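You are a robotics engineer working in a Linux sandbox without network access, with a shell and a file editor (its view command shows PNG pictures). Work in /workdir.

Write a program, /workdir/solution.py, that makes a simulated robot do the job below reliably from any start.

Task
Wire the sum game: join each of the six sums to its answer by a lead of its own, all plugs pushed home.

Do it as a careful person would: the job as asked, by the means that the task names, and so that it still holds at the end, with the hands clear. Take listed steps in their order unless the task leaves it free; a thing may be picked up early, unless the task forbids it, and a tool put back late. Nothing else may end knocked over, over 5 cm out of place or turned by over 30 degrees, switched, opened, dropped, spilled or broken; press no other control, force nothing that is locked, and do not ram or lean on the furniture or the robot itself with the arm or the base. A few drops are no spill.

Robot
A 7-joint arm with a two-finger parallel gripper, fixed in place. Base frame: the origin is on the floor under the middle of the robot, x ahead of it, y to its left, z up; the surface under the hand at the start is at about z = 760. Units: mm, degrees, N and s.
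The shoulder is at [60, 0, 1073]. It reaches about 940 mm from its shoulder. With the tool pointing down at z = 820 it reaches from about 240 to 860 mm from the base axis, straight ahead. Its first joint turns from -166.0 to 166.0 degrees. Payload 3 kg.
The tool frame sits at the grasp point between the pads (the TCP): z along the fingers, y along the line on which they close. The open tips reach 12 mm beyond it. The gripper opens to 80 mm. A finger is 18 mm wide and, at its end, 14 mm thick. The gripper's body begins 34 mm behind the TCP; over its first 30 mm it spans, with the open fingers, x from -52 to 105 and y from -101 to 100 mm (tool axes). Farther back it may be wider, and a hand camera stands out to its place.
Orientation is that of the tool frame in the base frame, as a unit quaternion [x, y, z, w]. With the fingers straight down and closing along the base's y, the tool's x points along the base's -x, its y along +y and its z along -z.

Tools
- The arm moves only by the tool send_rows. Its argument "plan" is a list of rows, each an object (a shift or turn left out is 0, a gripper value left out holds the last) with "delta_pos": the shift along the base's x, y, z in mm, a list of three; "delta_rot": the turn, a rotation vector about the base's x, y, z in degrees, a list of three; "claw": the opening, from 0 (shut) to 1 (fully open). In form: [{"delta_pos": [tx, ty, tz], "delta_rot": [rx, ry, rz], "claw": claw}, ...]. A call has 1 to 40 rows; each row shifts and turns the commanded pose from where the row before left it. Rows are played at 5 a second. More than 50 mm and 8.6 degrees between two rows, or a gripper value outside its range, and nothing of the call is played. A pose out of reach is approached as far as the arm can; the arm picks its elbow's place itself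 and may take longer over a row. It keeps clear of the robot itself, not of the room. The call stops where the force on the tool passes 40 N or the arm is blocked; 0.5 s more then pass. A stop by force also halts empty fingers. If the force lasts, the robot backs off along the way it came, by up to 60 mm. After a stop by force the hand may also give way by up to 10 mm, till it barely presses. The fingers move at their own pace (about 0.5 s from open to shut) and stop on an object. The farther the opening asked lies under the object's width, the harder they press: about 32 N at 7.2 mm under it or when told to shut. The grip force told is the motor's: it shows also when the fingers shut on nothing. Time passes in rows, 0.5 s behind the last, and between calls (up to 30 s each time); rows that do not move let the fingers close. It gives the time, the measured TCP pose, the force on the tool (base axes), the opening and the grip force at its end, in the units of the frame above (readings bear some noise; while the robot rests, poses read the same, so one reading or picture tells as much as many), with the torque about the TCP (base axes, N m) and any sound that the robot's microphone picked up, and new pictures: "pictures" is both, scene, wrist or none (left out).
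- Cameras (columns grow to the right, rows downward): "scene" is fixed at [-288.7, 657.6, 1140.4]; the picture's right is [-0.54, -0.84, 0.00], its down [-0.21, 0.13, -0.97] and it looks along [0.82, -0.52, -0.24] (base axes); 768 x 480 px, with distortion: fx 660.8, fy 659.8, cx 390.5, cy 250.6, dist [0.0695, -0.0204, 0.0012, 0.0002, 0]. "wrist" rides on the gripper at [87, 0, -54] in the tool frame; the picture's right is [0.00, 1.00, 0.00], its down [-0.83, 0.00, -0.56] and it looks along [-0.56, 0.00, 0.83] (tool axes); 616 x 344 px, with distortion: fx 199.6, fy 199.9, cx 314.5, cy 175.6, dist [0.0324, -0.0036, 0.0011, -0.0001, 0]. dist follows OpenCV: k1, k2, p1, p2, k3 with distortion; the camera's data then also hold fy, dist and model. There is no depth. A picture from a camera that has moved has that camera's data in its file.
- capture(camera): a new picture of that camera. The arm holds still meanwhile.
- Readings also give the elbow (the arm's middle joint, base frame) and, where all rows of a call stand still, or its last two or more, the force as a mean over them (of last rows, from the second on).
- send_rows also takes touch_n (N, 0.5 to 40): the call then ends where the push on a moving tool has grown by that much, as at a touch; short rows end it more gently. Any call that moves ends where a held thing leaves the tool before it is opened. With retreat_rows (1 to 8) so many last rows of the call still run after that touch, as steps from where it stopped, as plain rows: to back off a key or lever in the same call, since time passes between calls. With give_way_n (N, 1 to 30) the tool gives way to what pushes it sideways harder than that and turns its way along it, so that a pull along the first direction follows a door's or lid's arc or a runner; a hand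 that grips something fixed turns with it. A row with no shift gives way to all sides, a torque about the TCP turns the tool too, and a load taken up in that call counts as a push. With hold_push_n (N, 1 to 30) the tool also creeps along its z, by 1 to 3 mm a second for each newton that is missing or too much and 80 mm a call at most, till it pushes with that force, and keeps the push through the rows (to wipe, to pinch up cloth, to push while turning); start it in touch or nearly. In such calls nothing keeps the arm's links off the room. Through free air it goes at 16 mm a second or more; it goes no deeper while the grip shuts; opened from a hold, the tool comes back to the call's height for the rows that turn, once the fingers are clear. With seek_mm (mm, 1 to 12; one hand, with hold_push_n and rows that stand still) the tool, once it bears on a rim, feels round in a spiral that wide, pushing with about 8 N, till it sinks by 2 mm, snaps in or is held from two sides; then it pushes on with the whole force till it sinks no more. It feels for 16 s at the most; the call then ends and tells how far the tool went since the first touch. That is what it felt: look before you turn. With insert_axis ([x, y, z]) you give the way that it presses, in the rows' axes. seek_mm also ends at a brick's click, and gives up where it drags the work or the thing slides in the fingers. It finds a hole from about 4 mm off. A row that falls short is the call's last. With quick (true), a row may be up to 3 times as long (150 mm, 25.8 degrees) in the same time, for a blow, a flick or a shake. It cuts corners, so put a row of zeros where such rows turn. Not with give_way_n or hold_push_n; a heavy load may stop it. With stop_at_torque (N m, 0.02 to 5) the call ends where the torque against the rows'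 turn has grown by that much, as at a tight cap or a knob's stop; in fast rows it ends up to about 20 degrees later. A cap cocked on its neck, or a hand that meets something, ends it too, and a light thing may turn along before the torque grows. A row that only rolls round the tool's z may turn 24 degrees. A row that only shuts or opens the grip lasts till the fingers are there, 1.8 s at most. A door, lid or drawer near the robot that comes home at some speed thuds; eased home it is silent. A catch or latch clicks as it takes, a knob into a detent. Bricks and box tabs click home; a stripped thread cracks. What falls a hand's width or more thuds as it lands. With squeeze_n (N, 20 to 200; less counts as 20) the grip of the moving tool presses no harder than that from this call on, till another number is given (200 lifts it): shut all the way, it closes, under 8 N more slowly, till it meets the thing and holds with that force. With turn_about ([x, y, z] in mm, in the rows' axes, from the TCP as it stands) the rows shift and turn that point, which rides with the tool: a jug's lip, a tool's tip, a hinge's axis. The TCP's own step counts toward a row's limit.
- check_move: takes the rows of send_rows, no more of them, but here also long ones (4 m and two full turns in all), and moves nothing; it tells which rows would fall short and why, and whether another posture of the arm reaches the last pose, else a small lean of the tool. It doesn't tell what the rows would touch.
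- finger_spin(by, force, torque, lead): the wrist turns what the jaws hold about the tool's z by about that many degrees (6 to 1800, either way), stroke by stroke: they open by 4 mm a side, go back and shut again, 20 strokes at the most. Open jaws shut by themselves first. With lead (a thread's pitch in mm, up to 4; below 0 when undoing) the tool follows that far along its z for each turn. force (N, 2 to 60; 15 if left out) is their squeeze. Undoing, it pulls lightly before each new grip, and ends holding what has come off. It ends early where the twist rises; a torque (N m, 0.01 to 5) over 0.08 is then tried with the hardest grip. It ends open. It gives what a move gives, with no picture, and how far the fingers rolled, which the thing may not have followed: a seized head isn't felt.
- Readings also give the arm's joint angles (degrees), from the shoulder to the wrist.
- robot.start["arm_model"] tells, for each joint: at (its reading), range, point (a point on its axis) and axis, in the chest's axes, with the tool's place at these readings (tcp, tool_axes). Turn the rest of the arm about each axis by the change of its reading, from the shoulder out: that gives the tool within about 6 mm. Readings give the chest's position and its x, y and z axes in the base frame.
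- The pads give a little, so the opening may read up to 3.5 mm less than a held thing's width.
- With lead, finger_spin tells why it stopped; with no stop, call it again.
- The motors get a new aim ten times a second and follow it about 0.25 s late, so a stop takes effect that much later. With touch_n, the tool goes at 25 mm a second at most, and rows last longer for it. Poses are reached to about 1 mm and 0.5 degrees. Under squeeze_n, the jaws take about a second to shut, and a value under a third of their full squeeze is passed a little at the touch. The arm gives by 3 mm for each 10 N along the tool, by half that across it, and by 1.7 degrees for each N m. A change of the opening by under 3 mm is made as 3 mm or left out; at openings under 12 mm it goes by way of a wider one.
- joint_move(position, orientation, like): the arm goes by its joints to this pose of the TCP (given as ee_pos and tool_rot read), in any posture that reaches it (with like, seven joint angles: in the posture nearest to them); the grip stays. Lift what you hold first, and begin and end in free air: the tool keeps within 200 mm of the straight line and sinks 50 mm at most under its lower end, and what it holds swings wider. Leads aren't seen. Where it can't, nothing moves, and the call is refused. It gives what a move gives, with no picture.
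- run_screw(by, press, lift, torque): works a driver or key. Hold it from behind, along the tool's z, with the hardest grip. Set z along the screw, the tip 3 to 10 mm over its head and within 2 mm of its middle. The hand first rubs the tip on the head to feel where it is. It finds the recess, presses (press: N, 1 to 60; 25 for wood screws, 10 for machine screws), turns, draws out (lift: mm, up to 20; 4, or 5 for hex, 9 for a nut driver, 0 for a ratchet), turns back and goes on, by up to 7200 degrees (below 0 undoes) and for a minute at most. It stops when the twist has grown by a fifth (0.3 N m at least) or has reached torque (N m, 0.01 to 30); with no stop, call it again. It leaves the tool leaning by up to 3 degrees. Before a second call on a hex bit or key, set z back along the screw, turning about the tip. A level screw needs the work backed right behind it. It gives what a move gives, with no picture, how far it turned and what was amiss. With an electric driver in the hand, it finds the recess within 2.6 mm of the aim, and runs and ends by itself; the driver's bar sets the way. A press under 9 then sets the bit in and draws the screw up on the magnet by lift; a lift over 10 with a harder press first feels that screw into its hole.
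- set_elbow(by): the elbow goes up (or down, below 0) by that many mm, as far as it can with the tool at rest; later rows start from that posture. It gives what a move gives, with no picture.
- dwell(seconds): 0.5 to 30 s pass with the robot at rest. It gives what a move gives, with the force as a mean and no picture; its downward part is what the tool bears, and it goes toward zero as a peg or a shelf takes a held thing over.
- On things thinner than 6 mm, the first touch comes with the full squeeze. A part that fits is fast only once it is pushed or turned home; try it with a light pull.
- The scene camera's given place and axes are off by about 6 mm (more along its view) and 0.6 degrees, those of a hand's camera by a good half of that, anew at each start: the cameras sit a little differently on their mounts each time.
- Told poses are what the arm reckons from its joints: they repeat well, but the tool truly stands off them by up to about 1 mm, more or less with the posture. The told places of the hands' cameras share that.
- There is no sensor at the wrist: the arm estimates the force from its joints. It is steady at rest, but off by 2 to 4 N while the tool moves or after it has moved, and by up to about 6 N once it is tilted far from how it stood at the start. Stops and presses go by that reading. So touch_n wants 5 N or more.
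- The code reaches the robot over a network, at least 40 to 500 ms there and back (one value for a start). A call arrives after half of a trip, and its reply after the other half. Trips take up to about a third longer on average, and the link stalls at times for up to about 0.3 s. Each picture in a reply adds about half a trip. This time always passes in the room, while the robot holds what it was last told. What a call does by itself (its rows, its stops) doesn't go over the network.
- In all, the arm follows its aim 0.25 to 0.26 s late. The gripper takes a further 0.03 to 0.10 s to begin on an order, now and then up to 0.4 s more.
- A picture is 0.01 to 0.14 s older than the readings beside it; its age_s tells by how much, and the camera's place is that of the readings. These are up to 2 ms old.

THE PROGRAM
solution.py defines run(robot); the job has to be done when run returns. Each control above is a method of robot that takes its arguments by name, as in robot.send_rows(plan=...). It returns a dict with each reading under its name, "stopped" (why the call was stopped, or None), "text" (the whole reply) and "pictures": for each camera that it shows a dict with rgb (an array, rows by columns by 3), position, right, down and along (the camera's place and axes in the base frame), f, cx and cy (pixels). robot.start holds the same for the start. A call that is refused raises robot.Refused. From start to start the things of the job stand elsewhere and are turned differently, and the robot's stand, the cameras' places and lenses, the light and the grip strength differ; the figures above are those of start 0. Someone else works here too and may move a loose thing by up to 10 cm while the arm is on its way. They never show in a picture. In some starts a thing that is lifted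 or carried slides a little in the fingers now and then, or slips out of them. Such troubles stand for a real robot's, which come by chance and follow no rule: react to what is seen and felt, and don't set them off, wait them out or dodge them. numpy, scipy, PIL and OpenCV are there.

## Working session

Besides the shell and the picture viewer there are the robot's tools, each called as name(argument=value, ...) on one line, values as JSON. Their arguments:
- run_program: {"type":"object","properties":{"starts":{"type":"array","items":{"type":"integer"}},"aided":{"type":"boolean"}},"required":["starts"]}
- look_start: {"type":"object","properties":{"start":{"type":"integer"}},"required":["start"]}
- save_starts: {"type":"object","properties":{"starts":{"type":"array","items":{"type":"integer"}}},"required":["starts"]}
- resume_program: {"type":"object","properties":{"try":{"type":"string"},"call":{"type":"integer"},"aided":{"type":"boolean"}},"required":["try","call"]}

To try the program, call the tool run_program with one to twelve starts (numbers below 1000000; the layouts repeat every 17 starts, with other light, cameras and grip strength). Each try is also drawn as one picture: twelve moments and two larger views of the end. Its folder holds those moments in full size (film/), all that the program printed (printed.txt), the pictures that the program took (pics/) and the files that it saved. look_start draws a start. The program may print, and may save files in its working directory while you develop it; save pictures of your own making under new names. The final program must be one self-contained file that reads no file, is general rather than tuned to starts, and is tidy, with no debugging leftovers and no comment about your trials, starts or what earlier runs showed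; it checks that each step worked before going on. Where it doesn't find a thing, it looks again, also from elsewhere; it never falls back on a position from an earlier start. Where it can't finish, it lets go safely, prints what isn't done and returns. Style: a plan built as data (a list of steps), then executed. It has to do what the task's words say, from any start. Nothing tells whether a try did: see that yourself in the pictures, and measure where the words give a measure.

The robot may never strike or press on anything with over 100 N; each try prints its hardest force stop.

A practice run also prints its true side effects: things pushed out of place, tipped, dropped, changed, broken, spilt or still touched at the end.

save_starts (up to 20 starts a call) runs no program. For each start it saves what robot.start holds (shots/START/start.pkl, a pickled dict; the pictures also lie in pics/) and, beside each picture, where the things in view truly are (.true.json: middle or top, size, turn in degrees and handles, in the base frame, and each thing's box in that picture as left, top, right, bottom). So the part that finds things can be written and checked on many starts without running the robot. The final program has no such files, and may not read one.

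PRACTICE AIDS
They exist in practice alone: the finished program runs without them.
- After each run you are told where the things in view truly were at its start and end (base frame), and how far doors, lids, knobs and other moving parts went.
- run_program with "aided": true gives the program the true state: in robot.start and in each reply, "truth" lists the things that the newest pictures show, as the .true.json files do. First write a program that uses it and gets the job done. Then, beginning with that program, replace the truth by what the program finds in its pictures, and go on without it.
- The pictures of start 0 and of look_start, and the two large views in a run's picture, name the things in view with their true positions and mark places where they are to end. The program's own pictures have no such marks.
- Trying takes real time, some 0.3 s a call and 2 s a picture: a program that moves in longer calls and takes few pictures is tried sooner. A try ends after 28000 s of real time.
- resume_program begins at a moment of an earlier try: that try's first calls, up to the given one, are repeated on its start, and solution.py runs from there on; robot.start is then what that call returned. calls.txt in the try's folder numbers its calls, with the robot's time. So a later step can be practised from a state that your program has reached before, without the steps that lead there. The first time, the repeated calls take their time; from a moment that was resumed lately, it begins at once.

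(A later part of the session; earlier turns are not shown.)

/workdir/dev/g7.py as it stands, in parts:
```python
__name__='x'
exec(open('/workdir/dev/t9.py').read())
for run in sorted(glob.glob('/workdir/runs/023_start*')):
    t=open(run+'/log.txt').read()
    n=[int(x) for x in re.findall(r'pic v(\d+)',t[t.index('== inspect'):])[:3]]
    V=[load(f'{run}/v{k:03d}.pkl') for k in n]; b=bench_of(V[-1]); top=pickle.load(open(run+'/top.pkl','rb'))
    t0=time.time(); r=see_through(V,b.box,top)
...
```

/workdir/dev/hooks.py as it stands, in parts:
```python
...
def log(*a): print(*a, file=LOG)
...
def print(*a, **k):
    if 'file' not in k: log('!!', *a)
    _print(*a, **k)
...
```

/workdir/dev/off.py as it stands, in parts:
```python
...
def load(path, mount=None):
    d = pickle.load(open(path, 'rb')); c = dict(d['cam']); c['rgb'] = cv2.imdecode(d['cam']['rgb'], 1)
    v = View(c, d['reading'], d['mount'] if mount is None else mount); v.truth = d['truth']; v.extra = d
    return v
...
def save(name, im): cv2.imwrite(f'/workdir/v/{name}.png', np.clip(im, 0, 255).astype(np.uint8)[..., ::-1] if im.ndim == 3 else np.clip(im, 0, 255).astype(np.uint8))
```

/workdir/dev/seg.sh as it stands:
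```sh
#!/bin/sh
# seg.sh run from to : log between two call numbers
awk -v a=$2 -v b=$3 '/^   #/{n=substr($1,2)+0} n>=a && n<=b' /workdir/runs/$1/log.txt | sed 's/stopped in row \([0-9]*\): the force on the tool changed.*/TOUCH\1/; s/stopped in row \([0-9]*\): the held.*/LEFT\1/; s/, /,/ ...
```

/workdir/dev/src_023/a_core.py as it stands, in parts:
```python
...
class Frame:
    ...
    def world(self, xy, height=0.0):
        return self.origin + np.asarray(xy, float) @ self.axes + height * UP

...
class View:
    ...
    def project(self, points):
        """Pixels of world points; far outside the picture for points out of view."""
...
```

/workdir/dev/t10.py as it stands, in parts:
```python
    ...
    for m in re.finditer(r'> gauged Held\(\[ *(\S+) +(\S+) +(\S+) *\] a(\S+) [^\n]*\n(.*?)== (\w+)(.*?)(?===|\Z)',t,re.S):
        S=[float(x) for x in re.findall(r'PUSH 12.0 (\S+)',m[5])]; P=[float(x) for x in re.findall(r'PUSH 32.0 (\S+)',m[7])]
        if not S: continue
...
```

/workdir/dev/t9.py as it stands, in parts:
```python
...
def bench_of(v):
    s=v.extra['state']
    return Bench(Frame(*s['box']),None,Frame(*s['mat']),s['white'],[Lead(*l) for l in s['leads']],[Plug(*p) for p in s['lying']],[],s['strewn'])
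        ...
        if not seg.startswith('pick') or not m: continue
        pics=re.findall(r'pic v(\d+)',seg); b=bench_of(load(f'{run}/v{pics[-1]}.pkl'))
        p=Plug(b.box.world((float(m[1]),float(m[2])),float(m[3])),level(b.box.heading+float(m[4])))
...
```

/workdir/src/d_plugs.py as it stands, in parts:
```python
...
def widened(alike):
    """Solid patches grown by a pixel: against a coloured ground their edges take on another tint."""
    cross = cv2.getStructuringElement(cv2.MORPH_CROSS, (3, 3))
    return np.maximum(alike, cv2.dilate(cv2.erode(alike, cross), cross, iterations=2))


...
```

run_program(starts=[100,101,102,103,104,105,106,107,108,109,110,111])

```text
start 100: the program ran to its end; ended at 1194 s after 771 calls; force stops 1, the hardest at 40 N; side effects: none; picture: runs/024_start100/film.png
truly, at the start (base frame, mm): red lead middle [101.0, 688.0, 772.0]; red plug middle [158.0, 604.0, 775.0], turned 121.0 degrees; red plug middle [185.0, 631.0, 775.0], turned -143.0 degrees; blue lead middle [155.0, 741.0, 772.0]; blue plug middle [212.0, 658.0, 775.0], turned -160.0 degrees; blue plug middle [239.0, 685.0, 775.0], turned 152.0 degrees; green lead middle [209.0, 795.0, 772.0]; green plug middle [266.0, 712.0, 775.0], turned 57.0 degrees; green plug middle [292.0, 739.0, 775.0], turned -145.0 degrees; orange lead middle [546.0, 243.0, 772.0]; orange plug middle [463.0, 299.0, 775.0], turned -160.0 degrees; orange plug middle [490.0, 326.0, 775.0], turned 56.0 degrees; purple lead middle [600.0, 296.0, 772.0]; purple plug middle [517.0, 353.0, 775.0], turned -159.0 degrees; purple plug middle [543.0, 380.0, 775.0], turned 56.0 degrees; black lead middle [654.0, 350.0, 772.0]
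truly, at the end (base frame, mm): red lead middle [357.0, 633.0, 837.0]; red plug middle [295.0, 615.0, 816.0], turned -45.0 degrees; red plug middle [398.0, 575.0, 816.0], turned 93.0 degrees; blue lead middle [336.0, 576.0, 834.0]; blue plug middle [329.0, 644.0, 816.0], turned -71.0 degrees; blue plug middle [414.0, 496.0, 816.0], turned 98.0 degrees; green lead middle [413.0, 527.0, 847.0]; green plug middle [325.0, 585.0, 816.0], turned -57.0 degrees; green plug middle [502.0, 471.0, 816.0], turned 7.0 degrees; orange lead middle [429.0, 527.0, 836.0]; orange plug middle [473.0, 437.0, 816.0], turned -38.0 degrees; orange plug middle [363.0, 609.0, 816.0], turned -165.0 degrees; purple lead middle [506.0, 493.0, 848.0]; purple plug middle [444.0, 467.0, 816.0], turned -10.0 degrees; purple plug middle [467.0, 505.0, 816.0], turned 142.0 degrees; black lead middle [438.0, 503.0, 862.0]
All sums are joined to their answers.

start 101: the program ran to its end; ended at 1232 s after 766 calls; force stops 0; side effects: none; picture: runs/024_start101/film.png
truly, at the start (base frame, mm): red lead middle [101.0, 688.0, 772.0]; red plug middle [158.0, 604.0, 775.0], turned 121.0 degrees; red plug middle [185.0, 631.0, 775.0], turned -143.0 degrees; blue lead middle [155.0, 741.0, 772.0]; blue plug middle [212.0, 658.0, 775.0], turned -160.0 degrees; blue plug middle [239.0, 685.0, 775.0], turned 152.0 degrees; green lead middle [209.0, 795.0, 772.0]; green plug middle [266.0, 712.0, 775.0], turned 57.0 degrees; green plug middle [292.0, 739.0, 775.0], turned -145.0 degrees; orange lead middle [546.0, 243.0, 772.0]; orange plug middle [463.0, 299.0, 775.0], turned -160.0 degrees; orange plug middle [490.0, 326.0, 775.0], turned 56.0 degrees; purple lead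 middle [600.0, 296.0, 772.0]; purple plug middle [517.0, 353.0, 775.0], turned -159.0 degrees; purple plug middle [543.0, 380.0, 775.0], turned 56.0 degrees; black lead middle [654.0, 350.0, 772.0]
truly, at the end (base frame, mm): red lead middle [358.0, 633.0, 837.0]; red plug middle [295.0, 615.0, 816.0], turned -56.0 degrees; red plug middle [398.0, 575.0, 816.0], turned 77.0 degrees; blue lead middle [336.0, 576.0, 835.0]; blue plug middle [329.0, 644.0, 816.0], turned -70.0 degrees; blue plug middle [414.0, 496.0, 816.0], turned 97.0 degrees; green lead middle [414.0, 542.0, 868.0]; green plug middle [325.0, 585.0, 816.0], turned -42.0 degrees; green plug middle [502.0, 470.0, 816.0], turned 3.0 degrees; orange lead middle [428.0, 527.0, 836.0]; orange plug middle [473.0, 437.0, 816.0], turned -37.0 degrees; orange plug middle [363.0, 609.0, 816.0], turned -159.0 degrees; purple lead middle [506.0, 495.0, 850.0]; purple plug middle [444.0, 467.0, 816.0], turned -24.0 degrees; purple plug middle [467.0, 505.0, 816.0], turned 161.0 degrees; black lead middle [444.0, 505.0, 862.0]
All sums are joined to their answers.

start 102: the program ran to its end; ended at 1177 s after 750 calls; force stops 0; side effects: none; picture: runs/024_start102/film.png
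truly, at the start (base frame, mm): red lead middle [453.0, 530.0, 772.0]; red plug middle [435.0, 430.0, 775.0], turned 105.0 degrees; red plug middle [473.0, 430.0, 775.0], turned 171.0 degrees; blue lead middle [529.0, 530.0, 772.0]; blue plug middle [511.0, 431.0, 775.0], turned 158.0 degrees; blue plug middle [549.0, 431.0, 775.0], turned 82.0 degrees; green lead middle [605.0, 531.0, 772.0]; green plug middle [587.0, 431.0, 775.0], turned 16.0 degrees; green plug middle [625.0, 431.0, 775.0], turned 168.0 degrees; orange lead middle [457.0, -100.0, 772.0]; orange plug middle [438.0, -1.0, 775.0], turned 147.0 degrees; orange plug middle [475.0, -1.0, 775.0], turned 13.0 degrees; purple lead middle [533.0, -100.0, 772.0]; purple plug middle [514.0, 0.0, 775.0], turned 147.0 degrees; purple plug middle [551.0, 0.0, 775.0], turned 13.0 degrees; black lead middle [609.0, -99.0, 772.0]
truly, at the end (base frame, mm): red lead middle [597.0, 310.0, 837.0]; red plug middle [540.0, 341.0, 816.0], turned -90.0 degrees; red plug middle [585.0, 240.0, 816.0], turned 37.0 degrees; blue lead middle [542.0, 285.0, 836.0]; blue plug middle [584.0, 338.0, 816.0], turned -106.0 degrees; blue plug middle [541.0, 174.0, 816.0], turned 34.0 degrees; green lead middle [562.0, 198.0, 853.0]; green plug middle [540.0, 300.0, 816.0], turned -97.0 degrees; green plug middle [586.0, 93.0, 816.0], turned -41.0 degrees; orange lead middle [568.0, 188.0, 834.0]; orange plug middle [541.0, 90.0, 816.0], turned -79.0 degrees; orange plug middle [584.0, 289.0, 816.0], turned 154.0 degrees; purple lead middle [601.0, 102.0, 851.0]; purple plug middle [541.0, 132.0, 816.0], turned -67.0 degrees; purple plug middle [585.0, 142.0, 816.0], turned 96.0 degrees; black lead middle [570.0, 161.0, 862.0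]
All sums are joined to their answers.

start 103: the program ran to its end; ended at 1085 s after 768 calls; force stops 0; side effects: none; picture: runs/024_start103/film.png
truly, at the start (base frame, mm): red lead middle [551.0, 409.0, 772.0]; red plug middle [532.0, 310.0, 775.0], turned 105.0 degrees; red plug middle [570.0, 310.0, 775.0], turned 171.0 degrees; blue lead middle [627.0, 409.0, 772.0]; blue plug middle [608.0, 310.0, 775.0], turned 158.0 degrees; blue plug middle [646.0, 310.0, 775.0], turned 82.0 degrees; green lead middle [703.0, 410.0, 772.0]; green plug middle [685.0, 310.0, 775.0], turned 15.0 degrees; green plug middle [722.0, 310.0, 775.0], turned 168.0 degrees; orange lead middle [553.0, -221.0, 772.0]; orange plug middle [534.0, -121.0, 775.0], turned 146.0 degrees; orange plug middle [572.0, -121.0, 775.0], turned 13.0 degrees; purple lead middle [629.0, -220.0, 772.0]; purple plug middle [610.0, -121.0, 775.0], turned 146.0 degrees; purple plug middle [648.0, -121.0, 775.0], turned 13.0 degrees; black lead middle [705.0, -220.0, 772.0]
truly, at the end (base frame, mm): red lead middle [694.0, 189.0, 838.0]; red plug middle [637.0, 221.0, 816.0], turned -89.0 degrees; red plug middle [682.0, 119.0, 816.0], turned 50.0 degrees; blue lead middle [639.0, 164.0, 835.0]; blue plug middle [682.0, 217.0, 816.0], turned -108.0 degrees; blue plug middle [638.0, 53.0, 816.0], turned 51.0 degrees; green lead middle [661.0, 89.0, 851.0]; green plug middle [638.0, 179.0, 816.0], turned -86.0 degrees; green plug middle [682.0, -28.0, 816.0], turned -41.0 degrees; orange lead middle [670.0, 64.0, 836.0]; orange plug middle [638.0, -31.0, 816.0], turned -82.0 degrees; orange plug middle [682.0, 168.0, 816.0], turned 129.0 degrees; purple lead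 middle [705.0, 5.0, 837.0]; purple plug middle [638.0, 11.0, 816.0], turned -61.0 degrees; purple plug middle [682.0, 21.0, 816.0], turned 98.0 degrees; black lead middle [666.0, 26.0, 862.0]
All sums are joined to their answers.

start 104: the program ran to its end; ended at 1040 s after 756 calls; force stops 0; side effects: none; picture: runs/024_start104/film.png
truly, at the start (base frame, mm): red lead middle [50.0, 584.0, 772.0]; red plug middle [108.0, 501.0, 775.0], turned 150.0 degrees; red plug middle [135.0, 528.0, 775.0], turned -144.0 degrees; blue lead middle [104.0, 639.0, 772.0]; blue plug middle [161.0, 556.0, 775.0], turned -157.0 degrees; blue plug middle [188.0, 583.0, 775.0], turned 127.0 degrees; green lead middle [157.0, 693.0, 772.0]; green plug middle [215.0, 610.0, 775.0], turned 61.0 degrees; green plug middle [241.0, 637.0, 775.0], turned -146.0 degrees; orange lead middle [499.0, 143.0, 772.0]; orange plug middle [415.0, 199.0, 775.0], turned -168.0 degrees; orange plug middle [442.0, 226.0, 775.0], turned 58.0 degrees; purple lead middle [553.0, 197.0, 772.0]; purple plug middle [469.0, 253.0, 775.0], turned -168.0 degrees; purple plug middle [495.0, 280.0, 775.0], turned 58.0 degrees; black lead middle [606.0, 251.0, 772.0]
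truly, at the end (base frame, mm): red lead middle [307.0, 531.0, 836.0]; red plug middle [245.0, 513.0, 816.0], turned -45.0 degrees; red plug middle [348.0, 473.0, 816.0], turned 95.0 degrees; blue lead middle [286.0, 473.0, 835.0]; blue plug middle [278.0, 542.0, 816.0], turned -69.0 degrees; blue plug middle [365.0, 395.0, 816.0], turned 93.0 degrees; green lead middle [364.0, 441.0, 868.0]; green plug middle [275.0, 484.0, 816.0], turned -41.0 degrees; green plug middle [453.0, 370.0, 816.0], turned 3.0 degrees; orange lead middle [379.0, 425.0, 836.0]; orange plug middle [425.0, 336.0, 816.0], turned -37.0 degrees; orange plug middle [313.0, 508.0, 816.0], turned 175.0 degrees; purple lead middle [456.0, 396.0, 849.0]; purple plug middle [395.0, 366.0, 816.0], turned -12.0 degrees; purple plug middle [418.0, 404.0, 816.0], turned 139.0 degrees; black lead middle [395.0, 404.0, 862.0]
All sums are joined to their answers.

start 105: the program ran to its end; ended at 1056 s after 772 calls; force stops 0; side effects: none; picture: runs/024_start105/film.png
truly, at the start (base frame, mm): red lead middle [30.0, 617.0, 772.0]; red plug middle [87.0, 534.0, 775.0], turned 121.0 degrees; red plug middle [114.0, 560.0, 775.0], turned -143.0 degrees; blue lead middle [84.0, 671.0, 772.0]; blue plug middle [141.0, 587.0, 775.0], turned -160.0 degrees; blue plug middle [168.0, 614.0, 775.0], turned 152.0 degrees; green lead middle [138.0, 725.0, 772.0]; green plug middle [195.0, 641.0, 775.0], turned 57.0 degrees; green plug middle [222.0, 668.0, 775.0], turned -145.0 degrees; orange lead middle [476.0, 172.0, 772.0]; orange plug middle [392.0, 229.0, 775.0], turned -160.0 degrees; orange plug middle [419.0, 256.0, 775.0], turned 56.0 degrees; purple lead middle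 [529.0, 226.0, 772.0]; purple plug middle [446.0, 282.0, 775.0], turned -159.0 degrees; purple plug middle [473.0, 309.0, 775.0], turned 56.0 degrees; black lead middle [583.0, 280.0, 772.0]
truly, at the end (base frame, mm): red lead middle [287.0, 562.0, 838.0]; red plug middle [224.0, 544.0, 816.0], turned -50.0 degrees; red plug middle [327.0, 504.0, 816.0], turned 95.0 degrees; blue lead middle [265.0, 504.0, 835.0]; blue plug middle [258.0, 573.0, 816.0], turned -61.0 degrees; blue plug middle [343.0, 426.0, 816.0], turned 97.0 degrees; green lead middle [341.0, 470.0, 868.0]; green plug middle [254.0, 514.0, 816.0], turned -40.0 degrees; green plug middle [431.0, 400.0, 816.0], turned 5.0 degrees; orange lead middle [356.0, 456.0, 832.0]; orange plug middle [402.0, 366.0, 816.0], turned -39.0 degrees; orange plug middle [293.0, 538.0, 816.0], turned -165.0 degrees; purple lead middle [435.0, 425.0, 848.0]; purple plug middle [373.0, 396.0, 816.0], turned -16.0 degrees; purple plug middle [396.0, 434.0, 816.0], turned 156.0 degrees; black lead middle [374.0, 435.0, 860.0]
All sums are joined to their answers.

start 106: the program ran to its end; ended at 1164 s after 844 calls; force stops 0; side effects: none; picture: runs/024_start106/film.png
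truly, at the start (base frame, mm): red lead middle [508.0, 465.0, 772.0]; red plug middle [489.0, 366.0, 775.0], turned 76.0 degrees; red plug middle [527.0, 366.0, 775.0], turned 172.0 degrees; blue lead middle [583.0, 465.0, 772.0]; blue plug middle [565.0, 366.0, 775.0], turned 155.0 degrees; blue plug middle [603.0, 366.0, 775.0], turned 107.0 degrees; green lead middle [660.0, 465.0, 772.0]; green plug middle [641.0, 366.0, 775.0], turned 12.0 degrees; green plug middle [679.0, 366.0, 775.0], turned 170.0 degrees; orange lead middle [508.0, -165.0, 772.0]; orange plug middle [489.0, -65.0, 775.0], turned 155.0 degrees; orange plug middle [527.0, -65.0, 775.0], turned 11.0 degrees; purple lead middle [584.0, -165.0, 772.0]; purple plug middle [565.0, -65.0, 775.0], turned 156.0 degrees; purple plug middle [603.0, -65.0, 775.0], turned 11.0 degrees; black lead middle [660.0, -164.0, 772.0]
truly, at the end (base frame, mm): red lead middle [651.0, 244.0, 837.0]; red plug middle [593.0, 276.0, 816.0], turned -104.0 degrees; red plug middle [638.0, 175.0, 816.0], turned 46.0 degrees; blue lead middle [595.0, 218.0, 834.0]; blue plug middle [637.0, 273.0, 816.0], turned -101.0 degrees; blue plug middle [594.0, 108.0, 816.0], turned 43.0 degrees; green lead middle [615.0, 131.0, 847.0]; green plug middle [594.0, 234.0, 816.0], turned -89.0 degrees; green plug middle [638.0, 28.0, 816.0], turned -39.0 degrees; orange lead middle [624.0, 121.0, 831.0]; orange plug middle [594.0, 24.0, 816.0], turned -84.0 degrees; orange plug middle [637.0, 224.0, 816.0], turned 150.0 degrees; purple lead middle [657.0, 42.0, 848.0]; purple plug middle [594.0, 66.0, 816.0], turned -57.0 degrees; purple plug middle [638.0, 77.0, 816.0], turned 113.0 degrees; black lead middle [617.0, 95.0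, 861.0]
All sums are joined to their answers.

start 107: the program ran to its end; ended at 1138 s after 778 calls; force stops 0; side effects: none; picture: runs/024_start107/film.png
truly, at the start (base frame, mm): red lead middle [508.0, 565.0, 772.0]; red plug middle [489.0, 466.0, 775.0], turned 76.0 degrees; red plug middle [527.0, 466.0, 775.0], turned 172.0 degrees; blue lead middle [583.0, 565.0, 772.0]; blue plug middle [565.0, 466.0, 775.0], turned 155.0 degrees; blue plug middle [603.0, 466.0, 775.0], turned 107.0 degrees; green lead middle [660.0, 565.0, 772.0]; green plug middle [641.0, 466.0, 775.0], turned 12.0 degrees; green plug middle [679.0, 466.0, 775.0], turned 170.0 degrees; orange lead middle [508.0, -65.0, 772.0]; orange plug middle [489.0, 35.0, 775.0], turned 155.0 degrees; orange plug middle [527.0, 35.0, 775.0], turned 11.0 degrees; purple lead middle [584.0, -65.0, 772.0]; purple plug middle [565.0, 35.0, 775.0], turned 156.0 degrees; purple plug middle [603.0, 35.0, 775.0], turned 11.0 degrees; black lead middle [660.0, -64.0, 772.0]
truly, at the end (base frame, mm): red lead middle [649.0, 345.0, 838.0]; red plug middle [593.0, 376.0, 816.0], turned -100.0 degrees; red plug middle [637.0, 275.0, 816.0], turned 48.0 degrees; blue lead middle [593.0, 320.0, 837.0]; blue plug middle [637.0, 373.0, 816.0], turned -116.0 degrees; blue plug middle [593.0, 209.0, 816.0], turned 37.0 degrees; green lead middle [639.0, 236.0, 841.0]; green plug middle [593.0, 334.0, 816.0], turned -65.0 degrees; green plug middle [637.0, 128.0, 816.0], turned 73.0 degrees; orange lead middle [623.0, 221.0, 833.0]; orange plug middle [593.0, 125.0, 816.0], turned -82.0 degrees; orange plug middle [637.0, 324.0, 816.0], turned 151.0 degrees; purple lead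 middle [661.0, 159.0, 837.0]; purple plug middle [594.0, 166.0, 816.0], turned -59.0 degrees; purple plug middle [637.0, 177.0, 816.0], turned 117.0 degrees; black lead middle [625.0, 192.0, 858.0]
All sums are joined to their answers.

start 108: the program ran to its end; ended at 1063 s after 755 calls; force stops 0; side effects: none; picture: runs/024_start108/film.png
truly, at the start (base frame, mm): red lead middle [101.0, 617.0, 772.0]; red plug middle [158.0, 534.0, 775.0], turned 121.0 degrees; red plug middle [185.0, 560.0, 775.0], turned -143.0 degrees; blue lead middle [155.0, 671.0, 772.0]; blue plug middle [212.0, 587.0, 775.0], turned -160.0 degrees; blue plug middle [239.0, 614.0, 775.0], turned 152.0 degrees; green lead middle [209.0, 725.0, 772.0]; green plug middle [266.0, 641.0, 775.0], turned 57.0 degrees; green plug middle [292.0, 668.0, 775.0], turned -145.0 degrees; orange lead middle [546.0, 172.0, 772.0]; orange plug middle [463.0, 229.0, 775.0], turned -160.0 degrees; orange plug middle [490.0, 256.0, 775.0], turned 56.0 degrees; purple lead middle [600.0, 226.0, 772.0]; purple plug middle [517.0, 282.0, 775.0], turned -159.0 degrees; purple plug middle [543.0, 309.0, 775.0], turned 56.0 degrees; black lead middle [654.0, 280.0, 772.0]
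truly, at the end (base frame, mm): red lead middle [358.0, 562.0, 838.0]; red plug middle [295.0, 544.0, 816.0], turned -54.0 degrees; red plug middle [398.0, 504.0, 816.0], turned 92.0 degrees; blue lead middle [336.0, 505.0, 836.0]; blue plug middle [329.0, 573.0, 816.0], turned -57.0 degrees; blue plug middle [414.0, 426.0, 816.0], turned 79.0 degrees; green lead middle [413.0, 457.0, 850.0]; green plug middle [325.0, 514.0, 816.0], turned -56.0 degrees; green plug middle [502.0, 399.0, 816.0], turned 4.0 degrees; orange lead middle [429.0, 455.0, 836.0]; orange plug middle [473.0, 366.0, 816.0], turned -42.0 degrees; orange plug middle [363.0, 538.0, 816.0], turned 173.0 degrees; purple lead middle [507.0, 416.0, 851.0]; purple plug middle [444.0, 396.0, 816.0], turned -26.0 degrees; purple plug middle [467.0, 434.0, 816.0], turned 141.0 degrees; black lead middle [438.0, 437.0, 864.0]
All sums are joined to their answers.

start 109: the program ran to its end; ended at 1159 s after 755 calls; force stops 0; side effects: none; picture: runs/024_start109/film.png
truly, at the start (base frame, mm): red lead middle [-5.0, 652.0, 772.0]; red plug middle [52.0, 569.0, 775.0], turned 121.0 degrees; red plug middle [79.0, 596.0, 775.0], turned -143.0 degrees; blue lead middle [49.0, 706.0, 772.0]; blue plug middle [106.0, 623.0, 775.0], turned -160.0 degrees; blue plug middle [133.0, 649.0, 775.0], turned 152.0 degrees; green lead middle [102.0, 760.0, 772.0]; green plug middle [159.0, 676.0, 775.0], turned 57.0 degrees; green plug middle [186.0, 703.0, 775.0], turned -145.0 degrees; orange lead middle [440.0, 207.0, 772.0]; orange plug middle [357.0, 264.0, 775.0], turned -160.0 degrees; orange plug middle [384.0, 291.0, 775.0], turned 56.0 degrees; purple lead middle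 [494.0, 261.0, 772.0]; purple plug middle [411.0, 318.0, 775.0], turned -159.0 degrees; purple plug middle [437.0, 345.0, 775.0], turned 56.0 degrees; black lead middle [548.0, 315.0, 772.0]
truly, at the end (base frame, mm): red lead middle [252.0, 597.0, 837.0]; red plug middle [189.0, 580.0, 816.0], turned -49.0 degrees; red plug middle [292.0, 539.0, 816.0], turned 79.0 degrees; blue lead middle [233.0, 542.0, 835.0]; blue plug middle [223.0, 608.0, 816.0], turned -61.0 degrees; blue plug middle [308.0, 461.0, 816.0], turned 78.0 degrees; green lead middle [307.0, 490.0, 845.0]; green plug middle [219.0, 550.0, 816.0], turned -56.0 degrees; green plug middle [396.0, 435.0, 816.0], turned 3.0 degrees; orange lead middle [320.0, 491.0, 832.0]; orange plug middle [367.0, 401.0, 816.0], turned -30.0 degrees; orange plug middle [257.0, 574.0, 816.0], turned -156.0 degrees; purple lead middle [400.0, 455.0, 850.0]; purple plug middle [338.0, 431.0, 816.0], turned -14.0 degrees; purple plug middle [361.0, 470.0, 816.0], turned 142.0 degrees; black lead middle [339.0, 472.0, 861.0]
All sums are joined to their answers.

start 110: the program ran to its end; ended at 1286 s after 781 calls; force stops 0; side effects: none; picture: runs/024_start110/film.png
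truly, at the start (base frame, mm): red lead middle [101.0, 688.0, 772.0]; red plug middle [158.0, 604.0, 775.0], turned 121.0 degrees; red plug middle [185.0, 631.0, 775.0], turned -143.0 degrees; blue lead middle [155.0, 741.0, 772.0]; blue plug middle [212.0, 658.0, 775.0], turned -160.0 degrees; blue plug middle [239.0, 685.0, 775.0], turned 152.0 degrees; green lead middle [209.0, 795.0, 772.0]; green plug middle [266.0, 712.0, 775.0], turned 57.0 degrees; green plug middle [292.0, 739.0, 775.0], turned -145.0 degrees; orange lead middle [546.0, 243.0, 772.0]; orange plug middle [463.0, 299.0, 775.0], turned -160.0 degrees; orange plug middle [490.0, 326.0, 775.0], turned 56.0 degrees; purple lead middle [600.0, 296.0, 772.0]; purple plug middle [517.0, 353.0, 775.0], turned -159.0 degrees; purple plug middle [543.0, 380.0, 775.0], turned 56.0 degrees; black lead middle [654.0, 350.0, 772.0]
truly, at the end (base frame, mm): red lead middle [358.0, 633.0, 837.0]; red plug middle [295.0, 615.0, 816.0], turned -58.0 degrees; red plug middle [398.0, 575.0, 816.0], turned 72.0 degrees; blue lead middle [336.0, 575.0, 835.0]; blue plug middle [329.0, 644.0, 816.0], turned -59.0 degrees; blue plug middle [414.0, 496.0, 816.0], turned 98.0 degrees; green lead middle [408.0, 539.0, 853.0]; green plug middle [325.0, 585.0, 816.0], turned -57.0 degrees; green plug middle [502.0, 470.0, 816.0], turned 4.0 degrees; orange lead middle [424.0, 526.0, 837.0]; orange plug middle [473.0, 437.0, 816.0], turned -27.0 degrees; orange plug middle [363.0, 609.0, 816.0], turned -159.0 degrees; purple lead middle [493.0, 512.0, 836.0]; purple plug middle [444.0, 467.0, 816.0], turned -27.0 degrees; purple plug middle [467.0, 505.0, 816.0], turned 142.0 degrees; black lead middle [407.0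, 518.0, 847.0]
All sums are joined to their answers.

start 111: the program ran to its end; ended at 1063 s after 752 calls; force stops 0; side effects: none; picture: runs/024_start111/film.png
truly, at the start (base frame, mm): red lead middle [508.0, 465.0, 772.0]; red plug middle [489.0, 366.0, 775.0], turned 76.0 degrees; red plug middle [527.0, 366.0, 775.0], turned 172.0 degrees; blue lead middle [584.0, 465.0, 772.0]; blue plug middle [565.0, 366.0, 775.0], turned 155.0 degrees; blue plug middle [603.0, 366.0, 775.0], turned 107.0 degrees; green lead middle [660.0, 465.0, 772.0]; green plug middle [641.0, 366.0, 775.0], turned 12.0 degrees; green plug middle [679.0, 366.0, 775.0], turned 170.0 degrees; orange lead middle [508.0, -165.0, 772.0]; orange plug middle [489.0, -66.0, 775.0], turned 155.0 degrees; orange plug middle [527.0, -66.0, 775.0], turned 11.0 degrees; purple lead middle [584.0, -165.0, 772.0]; purple plug middle [565.0, -66.0, 775.0], turned 156.0 degrees; purple plug middle [603.0, -66.0, 775.0], turned 11.0 degrees; black lead middle [660.0, -165.0, 772.0]
truly, at the end (base frame, mm): red lead middle [651.0, 244.0, 837.0]; red plug middle [593.0, 276.0, 816.0], turned -98.0 degrees; red plug middle [637.0, 175.0, 816.0], turned 40.0 degrees; blue lead middle [596.0, 220.0, 835.0]; blue plug middle [637.0, 273.0, 816.0], turned -114.0 degrees; blue plug middle [594.0, 108.0, 816.0], turned 32.0 degrees; green lead middle [619.0, 141.0, 851.0]; green plug middle [593.0, 234.0, 816.0], turned -87.0 degrees; green plug middle [637.0, 28.0, 816.0], turned -40.0 degrees; orange lead middle [625.0, 119.0, 836.0]; orange plug middle [593.0, 24.0, 816.0], turned -83.0 degrees; orange plug middle [637.0, 224.0, 816.0], turned 147.0 degrees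; purple lead middle [659.0, 62.0, 833.0]; purple plug middle [594.0, 66.0, 816.0], turned -58.0 degrees; purple plug middle [637.0, 77.0, 816.0], turned 110.0 degrees; black lead middle [627.0, 90.0, 858.0]
truly, parts that move: circuit board contact flap turns from 0 (shut) to 115 (open) degrees: -0 at the start, -0 to -0 on the way, -0 at the end; cell tester test button slides from 0 (shut) to 3 (open) mm: -0 at the start, -0 to -0 on the way, -0 at the end; pocket game power switch turns from 0 (shut) to 50 (open) degrees: -0 at the start, -0 to -0 on the way, -0 at the end
All sums are joined to their answers.
```

```bash
cd /workdir; ls runs | grep 024; python3 dev/sum.py $(ls runs | grep 024_) 2>&1 | cut -c1-260; grep -h BARE runs/024_*/log.txt; grep -n 'stopped' runs/024_start100/log.txt | grep -v 'to[0-9]' | cut -c1-220; cat runs/024_*/printed.txt | sort | uniq -c
```

```text
024_start100
024_start101
024_start102
024_start103
024_start104
024_start105
024_start106
024_start107
024_start108
024_start109
024_start110
024_start111
--- 024_start100
 INSPECT#761 F12 !!!! All sums are joined
   
--- 024_start101
 INSPECT#755 F12 !!!! All sums are joined
   
--- 024_start102
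 INSPECT#739 F12 !!!! All sums are joined
   
--- 024_start103
 INSPECT#757 F12 !!!! All sums are joined
   
--- 024_start104
 INSPECT#746 F12 !!!! All sums are joined
   
--- 024_start105
 pick#624(27,-206,88 g45/-8) ins3#651 a2.0 m0 s0.8 P3.5 CLASPT2 P2.0
 INSPECT#761 F12 !!!! All sums are joined
   
--- 024_start106
 pick#91(-93,-313,-140 g45/0) ins1#112 a0.0 m5x a4.4 m5 s-5.6 P-0.2
 pick#494(-132,308,116 g45/0) ins5#515 a-2.1 m5x a0.0 m6 s-0.6 P0.1
 INSPECT#834 F12 !!!! All sums are joined
   
--- 024_start107
 pick#395(26,206,-91 g15/12) DOWN pick#410(-128,274,170 g40/0) ins7#434 a0.0 m0 s-4.7 P1.1
 INSPECT#767 F12 !!!! All sums are joined
   
--- 024_start108
 INSPECT#744 F12 !!!! All sums are joined
   
--- 024_start109
 INSPECT#744 F12 !!!! All sums are joined
   
--- 024_start110
 INSPECT#770 F12 !!!! All sums are joined
   
--- 024_start111
 INSPECT#741 F12 !!!! All sums are joined
   
  > BARE [0.0, 0.07, 0.0, 0.0, 0.0, 0.0, 0.0, 0.0, 0.87, 0.0, 0.0, 0.0, 0.0]
  > BARE [0.0, 0.04, 0.0, 0.0, 0.0, 0.0, 0.0, 0.0, 0.86, 0.0, 0.0, 0.0, 0.0]
  > BARE [0.01, 0.08, 0.04, 0.0, 0.0, 0.0, 0.0, 0.0, 0.82, 0.0, 0.0, 0.0, 0.0]
  > BARE [0.0, 0.0, 0.0, 0.0, 0.0, 0.0, 0.0, 0.0, 0.78, 0.0, 0.0, 0.0, 0.0]
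  > BARE [0.0, 0.01, 0.0, 0.0, 0.0, 0.0, 0.0, 0.0, 0.88, 0.0, 0.0, 0.0, 0.0]
  > BARE [0.0, 0.02, 0.0, 0.0, 0.0, 0.0, 0.0, 0.0, 0.86, 0.0, 0.0, 0.0, 0.0]
  > BARE [0.0, 0.09, 0.04, 0.0, 0.0, 0.0, 0.0, 0.0, 0.87, 0.0, 0.0, 0.0, 0.0]
  > BARE [0.0, 0.08, 0.01, 0.0, 0.0, 0.0, 0.0, 0.0, 0.85, 0.0, 0.0, 0.0, 0.0]
  > BARE [0.0, 0.11, 0.03, 0.0, 0.0, 0.0, 0.0, 0.0, 0.85, 0.0, 0.0, 0.0, 0.0]
  > BARE [0.0, 0.03, 0.0, 0.0, 0.0, 0.0, 0.0, 0.0, 0.82, 0.0, 0.0, 0.0, 0.0]
  > BARE [0.0, 0.04, 0.01, 0.0, 0.0, 0.0, 0.0, 0.0, 0.88, 0.0, 0.0, 0.0, 0.0]
  > BARE [0.0, 0.02, 0.03, 0.0, 0.0, 0.0, 0.0, 0.0, 0.87, 0.0, 0.0, 0.0, 0.0]
607:   #506 t784 n2 dz-3.5 p[504.1, 468.1, 843.3] F[-1.2, -1.2, 0.9] w7.0 q[21, 38, 27, 105, -25, 43, -73]  stopped in row 2: the force on the tool passed its limit at  
     12 All sums are joined to their answers.
```

View /workdir/runs/024_start100/film.png

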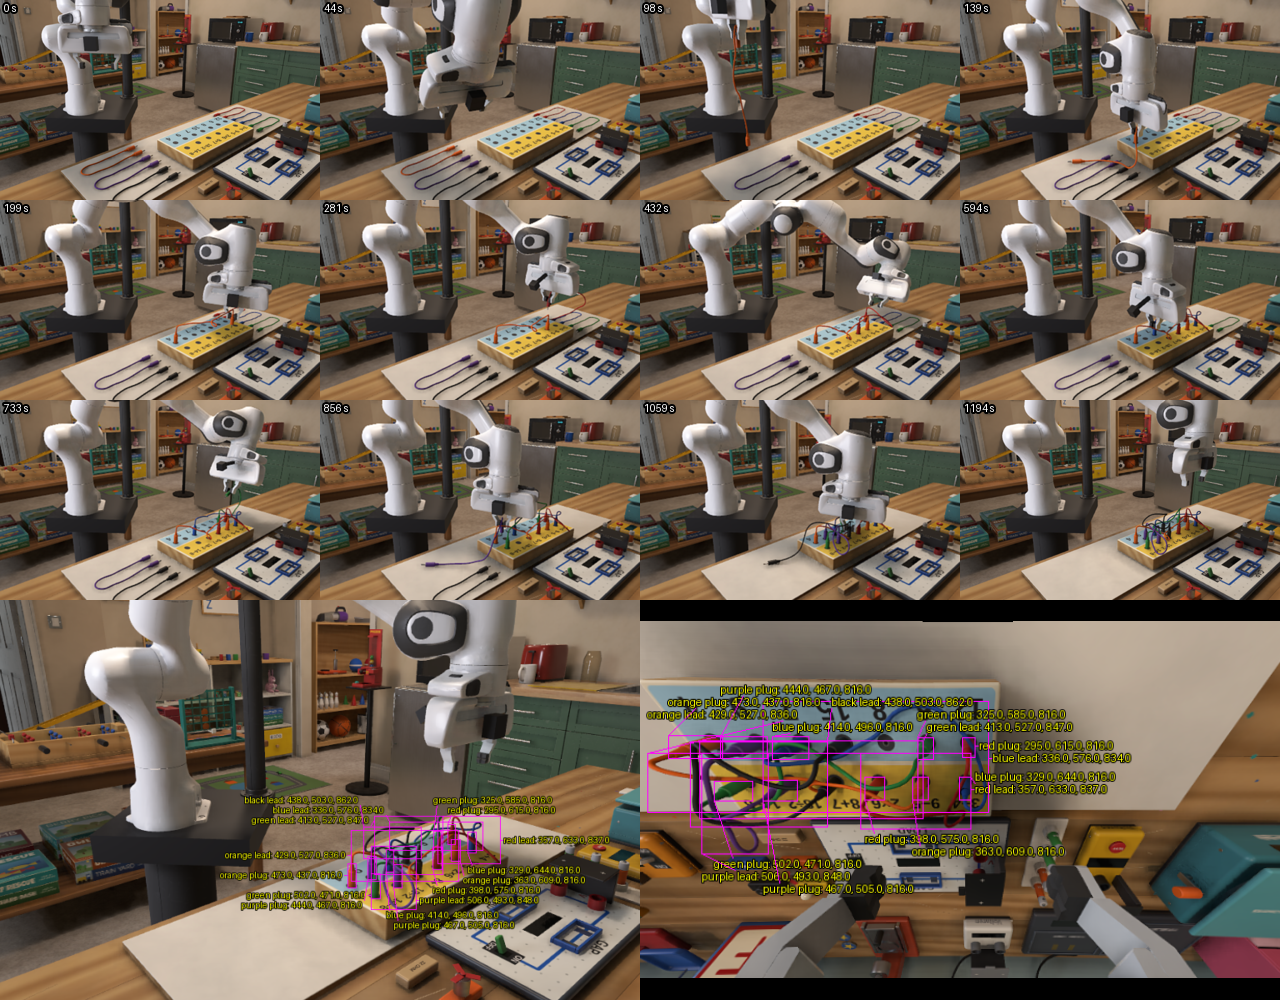

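```bash
cd /workdir; cat > dev/chk.py <<'E'
__name__='x'
exec(open('/workdir/dev/t9.py').read())
T=[]
for run in sorted(glob.glob('/workdir/runs/'+sys.argv[1]+'_start*')):
    t=open(run+'/log.txt').read(); P={}
    for seg in t.split('== '):
        m=re.match(r'press \[Lead\d\[.*?\], (\d+)\]',seg)
        if m: P[int(m[1])]=float(re.findall(r'PUSH 32.0 (\S+)',seg)[-1])
    n=[int(x) for x in re.findall(r'pic v(\d+)',t[t.index('== inspect'):])[:3]]
    V=[load(f'{run}/v{k:03d}.pkl') for k in n]; b=bench_of(V[-1])
    black=min(b.leads,key=lambda l:np.linalg.norm(l.tint)).sockets
    col=[P[k] for k in P if k not in black]
    print(run[-8:],sorted(sorted(l.sockets) for l in b.leads),'black',{k:P[k] for k in black},'coloured',min(col),max(col))
    row=[]
    for v in (V[0],V[2]):
        c=v.project(b.box.world((0,-12),12)).round().astype(int)
        row.append(cv2.resize(v.rgb[c[1]-45:c[1]+45,c[0]-55:c[0]+55],None,fx=2.7,fy=2.7,interpolation=cv2.INTER_CUBIC))
    im=np.hstack(row); cv2.putText(im,run[-8:],(3,14),0,0.5,(255,255,255),1); T.append(im)
while len(T)%3: T.append(T[0]*0)
save('a',np.vstack([np.hstack(T[i:i+3]) for i in range(0,len(T),3)]))
E
python3 dev/chk.py 024; dev/seg.sh 024_start100 498 514 130; echo; dev/seg.sh 024_start105 672 706 130
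```

```text
start100 [[0, 10], [1, 12], [2, 6], [3, 9], [4, 11], [5, 7]] black {3: 0.4, 9: 0.3} coloured 0.2 0.6
start101 [[0, 10], [1, 12], [2, 6], [3, 9], [4, 11], [5, 7]] black {3: 1.2, 9: 0.3} coloured -0.2 1.1
start102 [[0, 10], [1, 12], [2, 6], [3, 9], [4, 11], [5, 7]] black {3: 2.5, 9: 2.4} coloured 0.0 2.1
start103 [[0, 10], [1, 12], [2, 6], [3, 9], [4, 11], [5, 7]] black {3: 0.2, 9: 0.1} coloured 0.0 0.3
start104 [[0, 10], [1, 12], [2, 6], [3, 9], [4, 11], [5, 7]] black {3: 0.3, 9: 0.2} coloured 0.1 0.4
start105 [[0, 10], [1, 12], [2, 6], [3, 9], [4, 11], [5, 7]] black {3: 2.0, 9: 1.1} coloured 0.1 1.6
start106 [[0, 10], [1, 12], [2, 6], [3, 9], [4, 11], [5, 7]] black {3: 1.9, 9: 0.1} coloured -0.2 0.4
start107 [[0, 10], [1, 12], [2, 6], [3, 9], [4, 11], [5, 7]] black {3: 2.9, 9: 0.8} coloured 1.1 2.1
start108 [[0, 10], [1, 12], [2, 6], [3, 9], [4, 11], [5, 7]] black {3: 0.3, 9: 1.6} coloured 0.5 2.5
start109 [[0, 10], [1, 12], [2, 6], [3, 9], [4, 11], [5, 7]] black {3: 1.4, 9: -0.2} coloured -0.3 0.3
start110 [[0, 10], [1, 12], [2, 6], [3, 9], [4, 11], [5, 7]] black {3: 0.9, 9: 1.1} coloured -0.1 1.9
start111 [[0, 10], [1, 12], [2, 6], [3, 9], [4, 11], [5, 7]] black {3: 0.2, 9: 0.5} coloured -0.0 0.5
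 #498 n1 dz-1.1 p[504.7,469.2,841.8] F[-2.0,-1.6,11.7] w10.6 
 #499 n3 dz5.2 p[504.7,469.2,841.8] F[-0.6,-1.1,3.4] w10.6 
 > PUSH 12.0 -0.7
 > seat True
 #500 n2 dz0.0 p[504.5,468.9,841.8] F[-0.7,-0.8,0.8] w14.6 
== press [Lead3[-0.8 -0.5],5] #500
 #501 n2 dz7.5 p[504.6,468.7,849.0] F[-0.4,-2.2,-0.4] w14.6 
 #502 n2 dz0.0 p[504.5,468.9,848.8] F[-0.3,-1.7,-0.4] w7.0 sq20 
 > CLASP True 1 6.3 7.0
 #503 n2 dz-3.5 p[504.4,468.9,848.8] F[0.0,-2.8,5.3] w7.0 
 #504 n2 dz-3.5 p[504.5,469.0,848.4] F[-0.9,-2.7,11.6] w7.0 
 #505 n2 dz-3.5 p[504.7,469.2,847.4] F[-0.5,-2.5,16.9] w7.0 
 #506 n2 dz-3.5 p[504.1,468.1,843.3] F[-1.2,-1.2,0.9] w7.0 stopped in row 2: the force on the tool passed its limit at 
 #507 n2 dz-3.5 p[504.2,468.2,843.2] F[-2.8,-3.4,8.2] w7.0 
 #508 n2 dz-3.5 p[504.3,468.3,843.2] F[-2.1,-4.4,14.0] w7.0 
 #509 n2 dz-3.5 p[504.3,468.2,843.2] F[-3.5,-4.3,21.1] w7.0 
 #510 n2 dz-3.5 p[504.2,468.2,843.1] F[-2.5,-3.3,26.3] w7.0 
 #511 n2 dz-2.2 p[504.2,468.1,843.0] F[-3.6,-4.6,30.4] w7.0 
 #512 n7 dz15.9 p[504.8,468.7,843.0] F[-2.9,-3.7,3.1] w7.0 
 > PUSH 32.0 0.5
 #513 n2 dz0.0 p[504.7,468.6,843.0] F[0.0,-0.2,-0.4] w15.1 
 #514 n5 dz50.0 p[505.1,468.9,892.5] F[-0.5,0.9,-2.5] w15.1 
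== pick [Lead0[0.3 0.7]] #514

 #672 n1 dz-0.4 p[360.7,468.8,850.5] F[1.6,-1.4,2.3] w10.6 
 #673 n2 dz-3.5 p[360.3,468.5,848.2] F[1.6,0.2,1.9] w10.6 
 #674 n2 dz-3.5 p[360.0,468.7,844.8] F[2.2,-1.1,5.7] w10.6 
 #675 n2 dz-3.5 p[360.1,468.6,843.7] F[1.2,-1.6,9.8] w10.6 
 #676 n1 dz-1.9 p[359.8,469.0,842.4] F[-0.1,-1.9,12.5] w10.6 
 #677 n2 dz4.8 p[359.9,469.0,842.4] F[0.1,-0.4,1.6] w10.6 
 > PUSH 12.0 0.8
 > seat True
 #678 n2 dz0.0 p[360.6,468.2,842.3] F[-0.4,-0.8,0.2] w15.4 
== press [Lead2[0. 0.],3] #678
 #679 n2 dz4.5 p[360.5,468.3,846.8] F[-0.6,-0.9,-0.6] w15.4 
 #680 n2 dz0.0 p[360.4,468.2,846.7] F[-0.6,-1.3,-0.4] w6.4 sq20 
 > CLASP True 1 5.1 6.4
 #681 n2 dz-3.5 p[360.7,468.6,846.7] F[-1.9,-2.9,7.9] w6.4 
 #682 n2 dz-3.5 p[360.5,468.6,846.0] F[-0.4,-2.1,12.3] w6.4 
 #683 n2 dz-3.5 p[360.4,469.3,845.7] F[-1.8,-3.0,19.4] w6.4 
 #684 n2 dz-3.5 p[360.5,469.5,845.6] F[-1.5,-3.7,26.9] w6.4 
 #685 n2 dz-2.0 p[360.4,469.5,845.5] F[-1.9,-2.0,29.5] w6.4 
 #686 n1 dz-0.9 p[360.6,469.4,845.1] F[-1.4,-2.6,30.1] w6.4 
 #687 n7 dz15.0 p[360.7,469.0,847.3] F[-1.1,-0.5,6.4] w6.4 
 > PUSH 32.0 3.5
 #688 n2 dz0.0 p[360.7,469.0,847.3] F[-0.4,-1.0,-0.3] w15.4 
 #689 n1 dz-1.7 p[359.8,468.5,841.9] F[-0.7,-2.6,-0.3] w15.4 
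 #690 n2 dz0.0 p[359.8,468.4,842.0] F[-0.6,-1.6,0.1] w10.9 sq20 
 #691 n2 dz0.0 p[359.8,468.4,842.0] F[-0.6,-1.7,0.1] w14.7 
 #692 n1 dz3.0 p[360.2,468.8,845.7] F[-1.3,-0.6,-1.2] w14.7 
 #693 n2 dz0.0 p[360.1,468.6,845.7] F[-1.1,-1.3,1.2] w6.7 sq20 
 > CLASP True 2 4.1 6.7
 #694 n2 dz-3.5 p[360.3,468.8,845.7] F[-2.1,-2.7,8.1] w6.7 
 #695 n2 dz-3.5 p[359.9,468.3,845.1] F[-0.4,0.1,10.9] w6.7 
 #696 n2 dz-3.5 p[359.9,468.6,844.0] F[-1.8,-0.2,17.5] w6.7 
 #697 n2 dz-3.5 p[359.6,468.9,844.0] F[-1.6,-1.4,25.1] w6.7 
 #698 n2 dz-3.4 p[359.7,469.1,843.9] F[-2.1,-0.4,30.4] w6.7 
 #699 n1 dz-1.2 p[359.6,469.4,843.6] F[-1.2,-0.3,32.0] w6.7 
 #700 n7 dz15.7 p[360.0,469.3,845.3] F[-1.0,-0.6,6.5] w6.7 
 > PUSH 32.0 2.0
 #701 n2 dz0.0 p[360.0,469.2,845.2] F[-0.3,-1.6,-1.0] w14.7 
 #702 n5 dz50.0 p[360.1,467.8,892.2] F[-0.5,-1.9,-0.5] w14.7 
== pick [Lead2[0. 0.]] #702
 #703 n11 dz50.5 p[513.3,207.6,942.0] F[-0.2,-2.5,-1.0] w79.4 
 #705 pic v077
 > loose_plugs [Plug([ -75.1 -259.4] z-29.5 h-122 s0.82)]
 > find [Plug([ -75.1 -259.4] z-29.5 h-122 s0.82),Grip(tilt=40,turn=-8)]
 #706 n19 dz-98.6 p[453.1,259.1,842.7] F[-0.2,-1.7,-0.6] w23.4 
```

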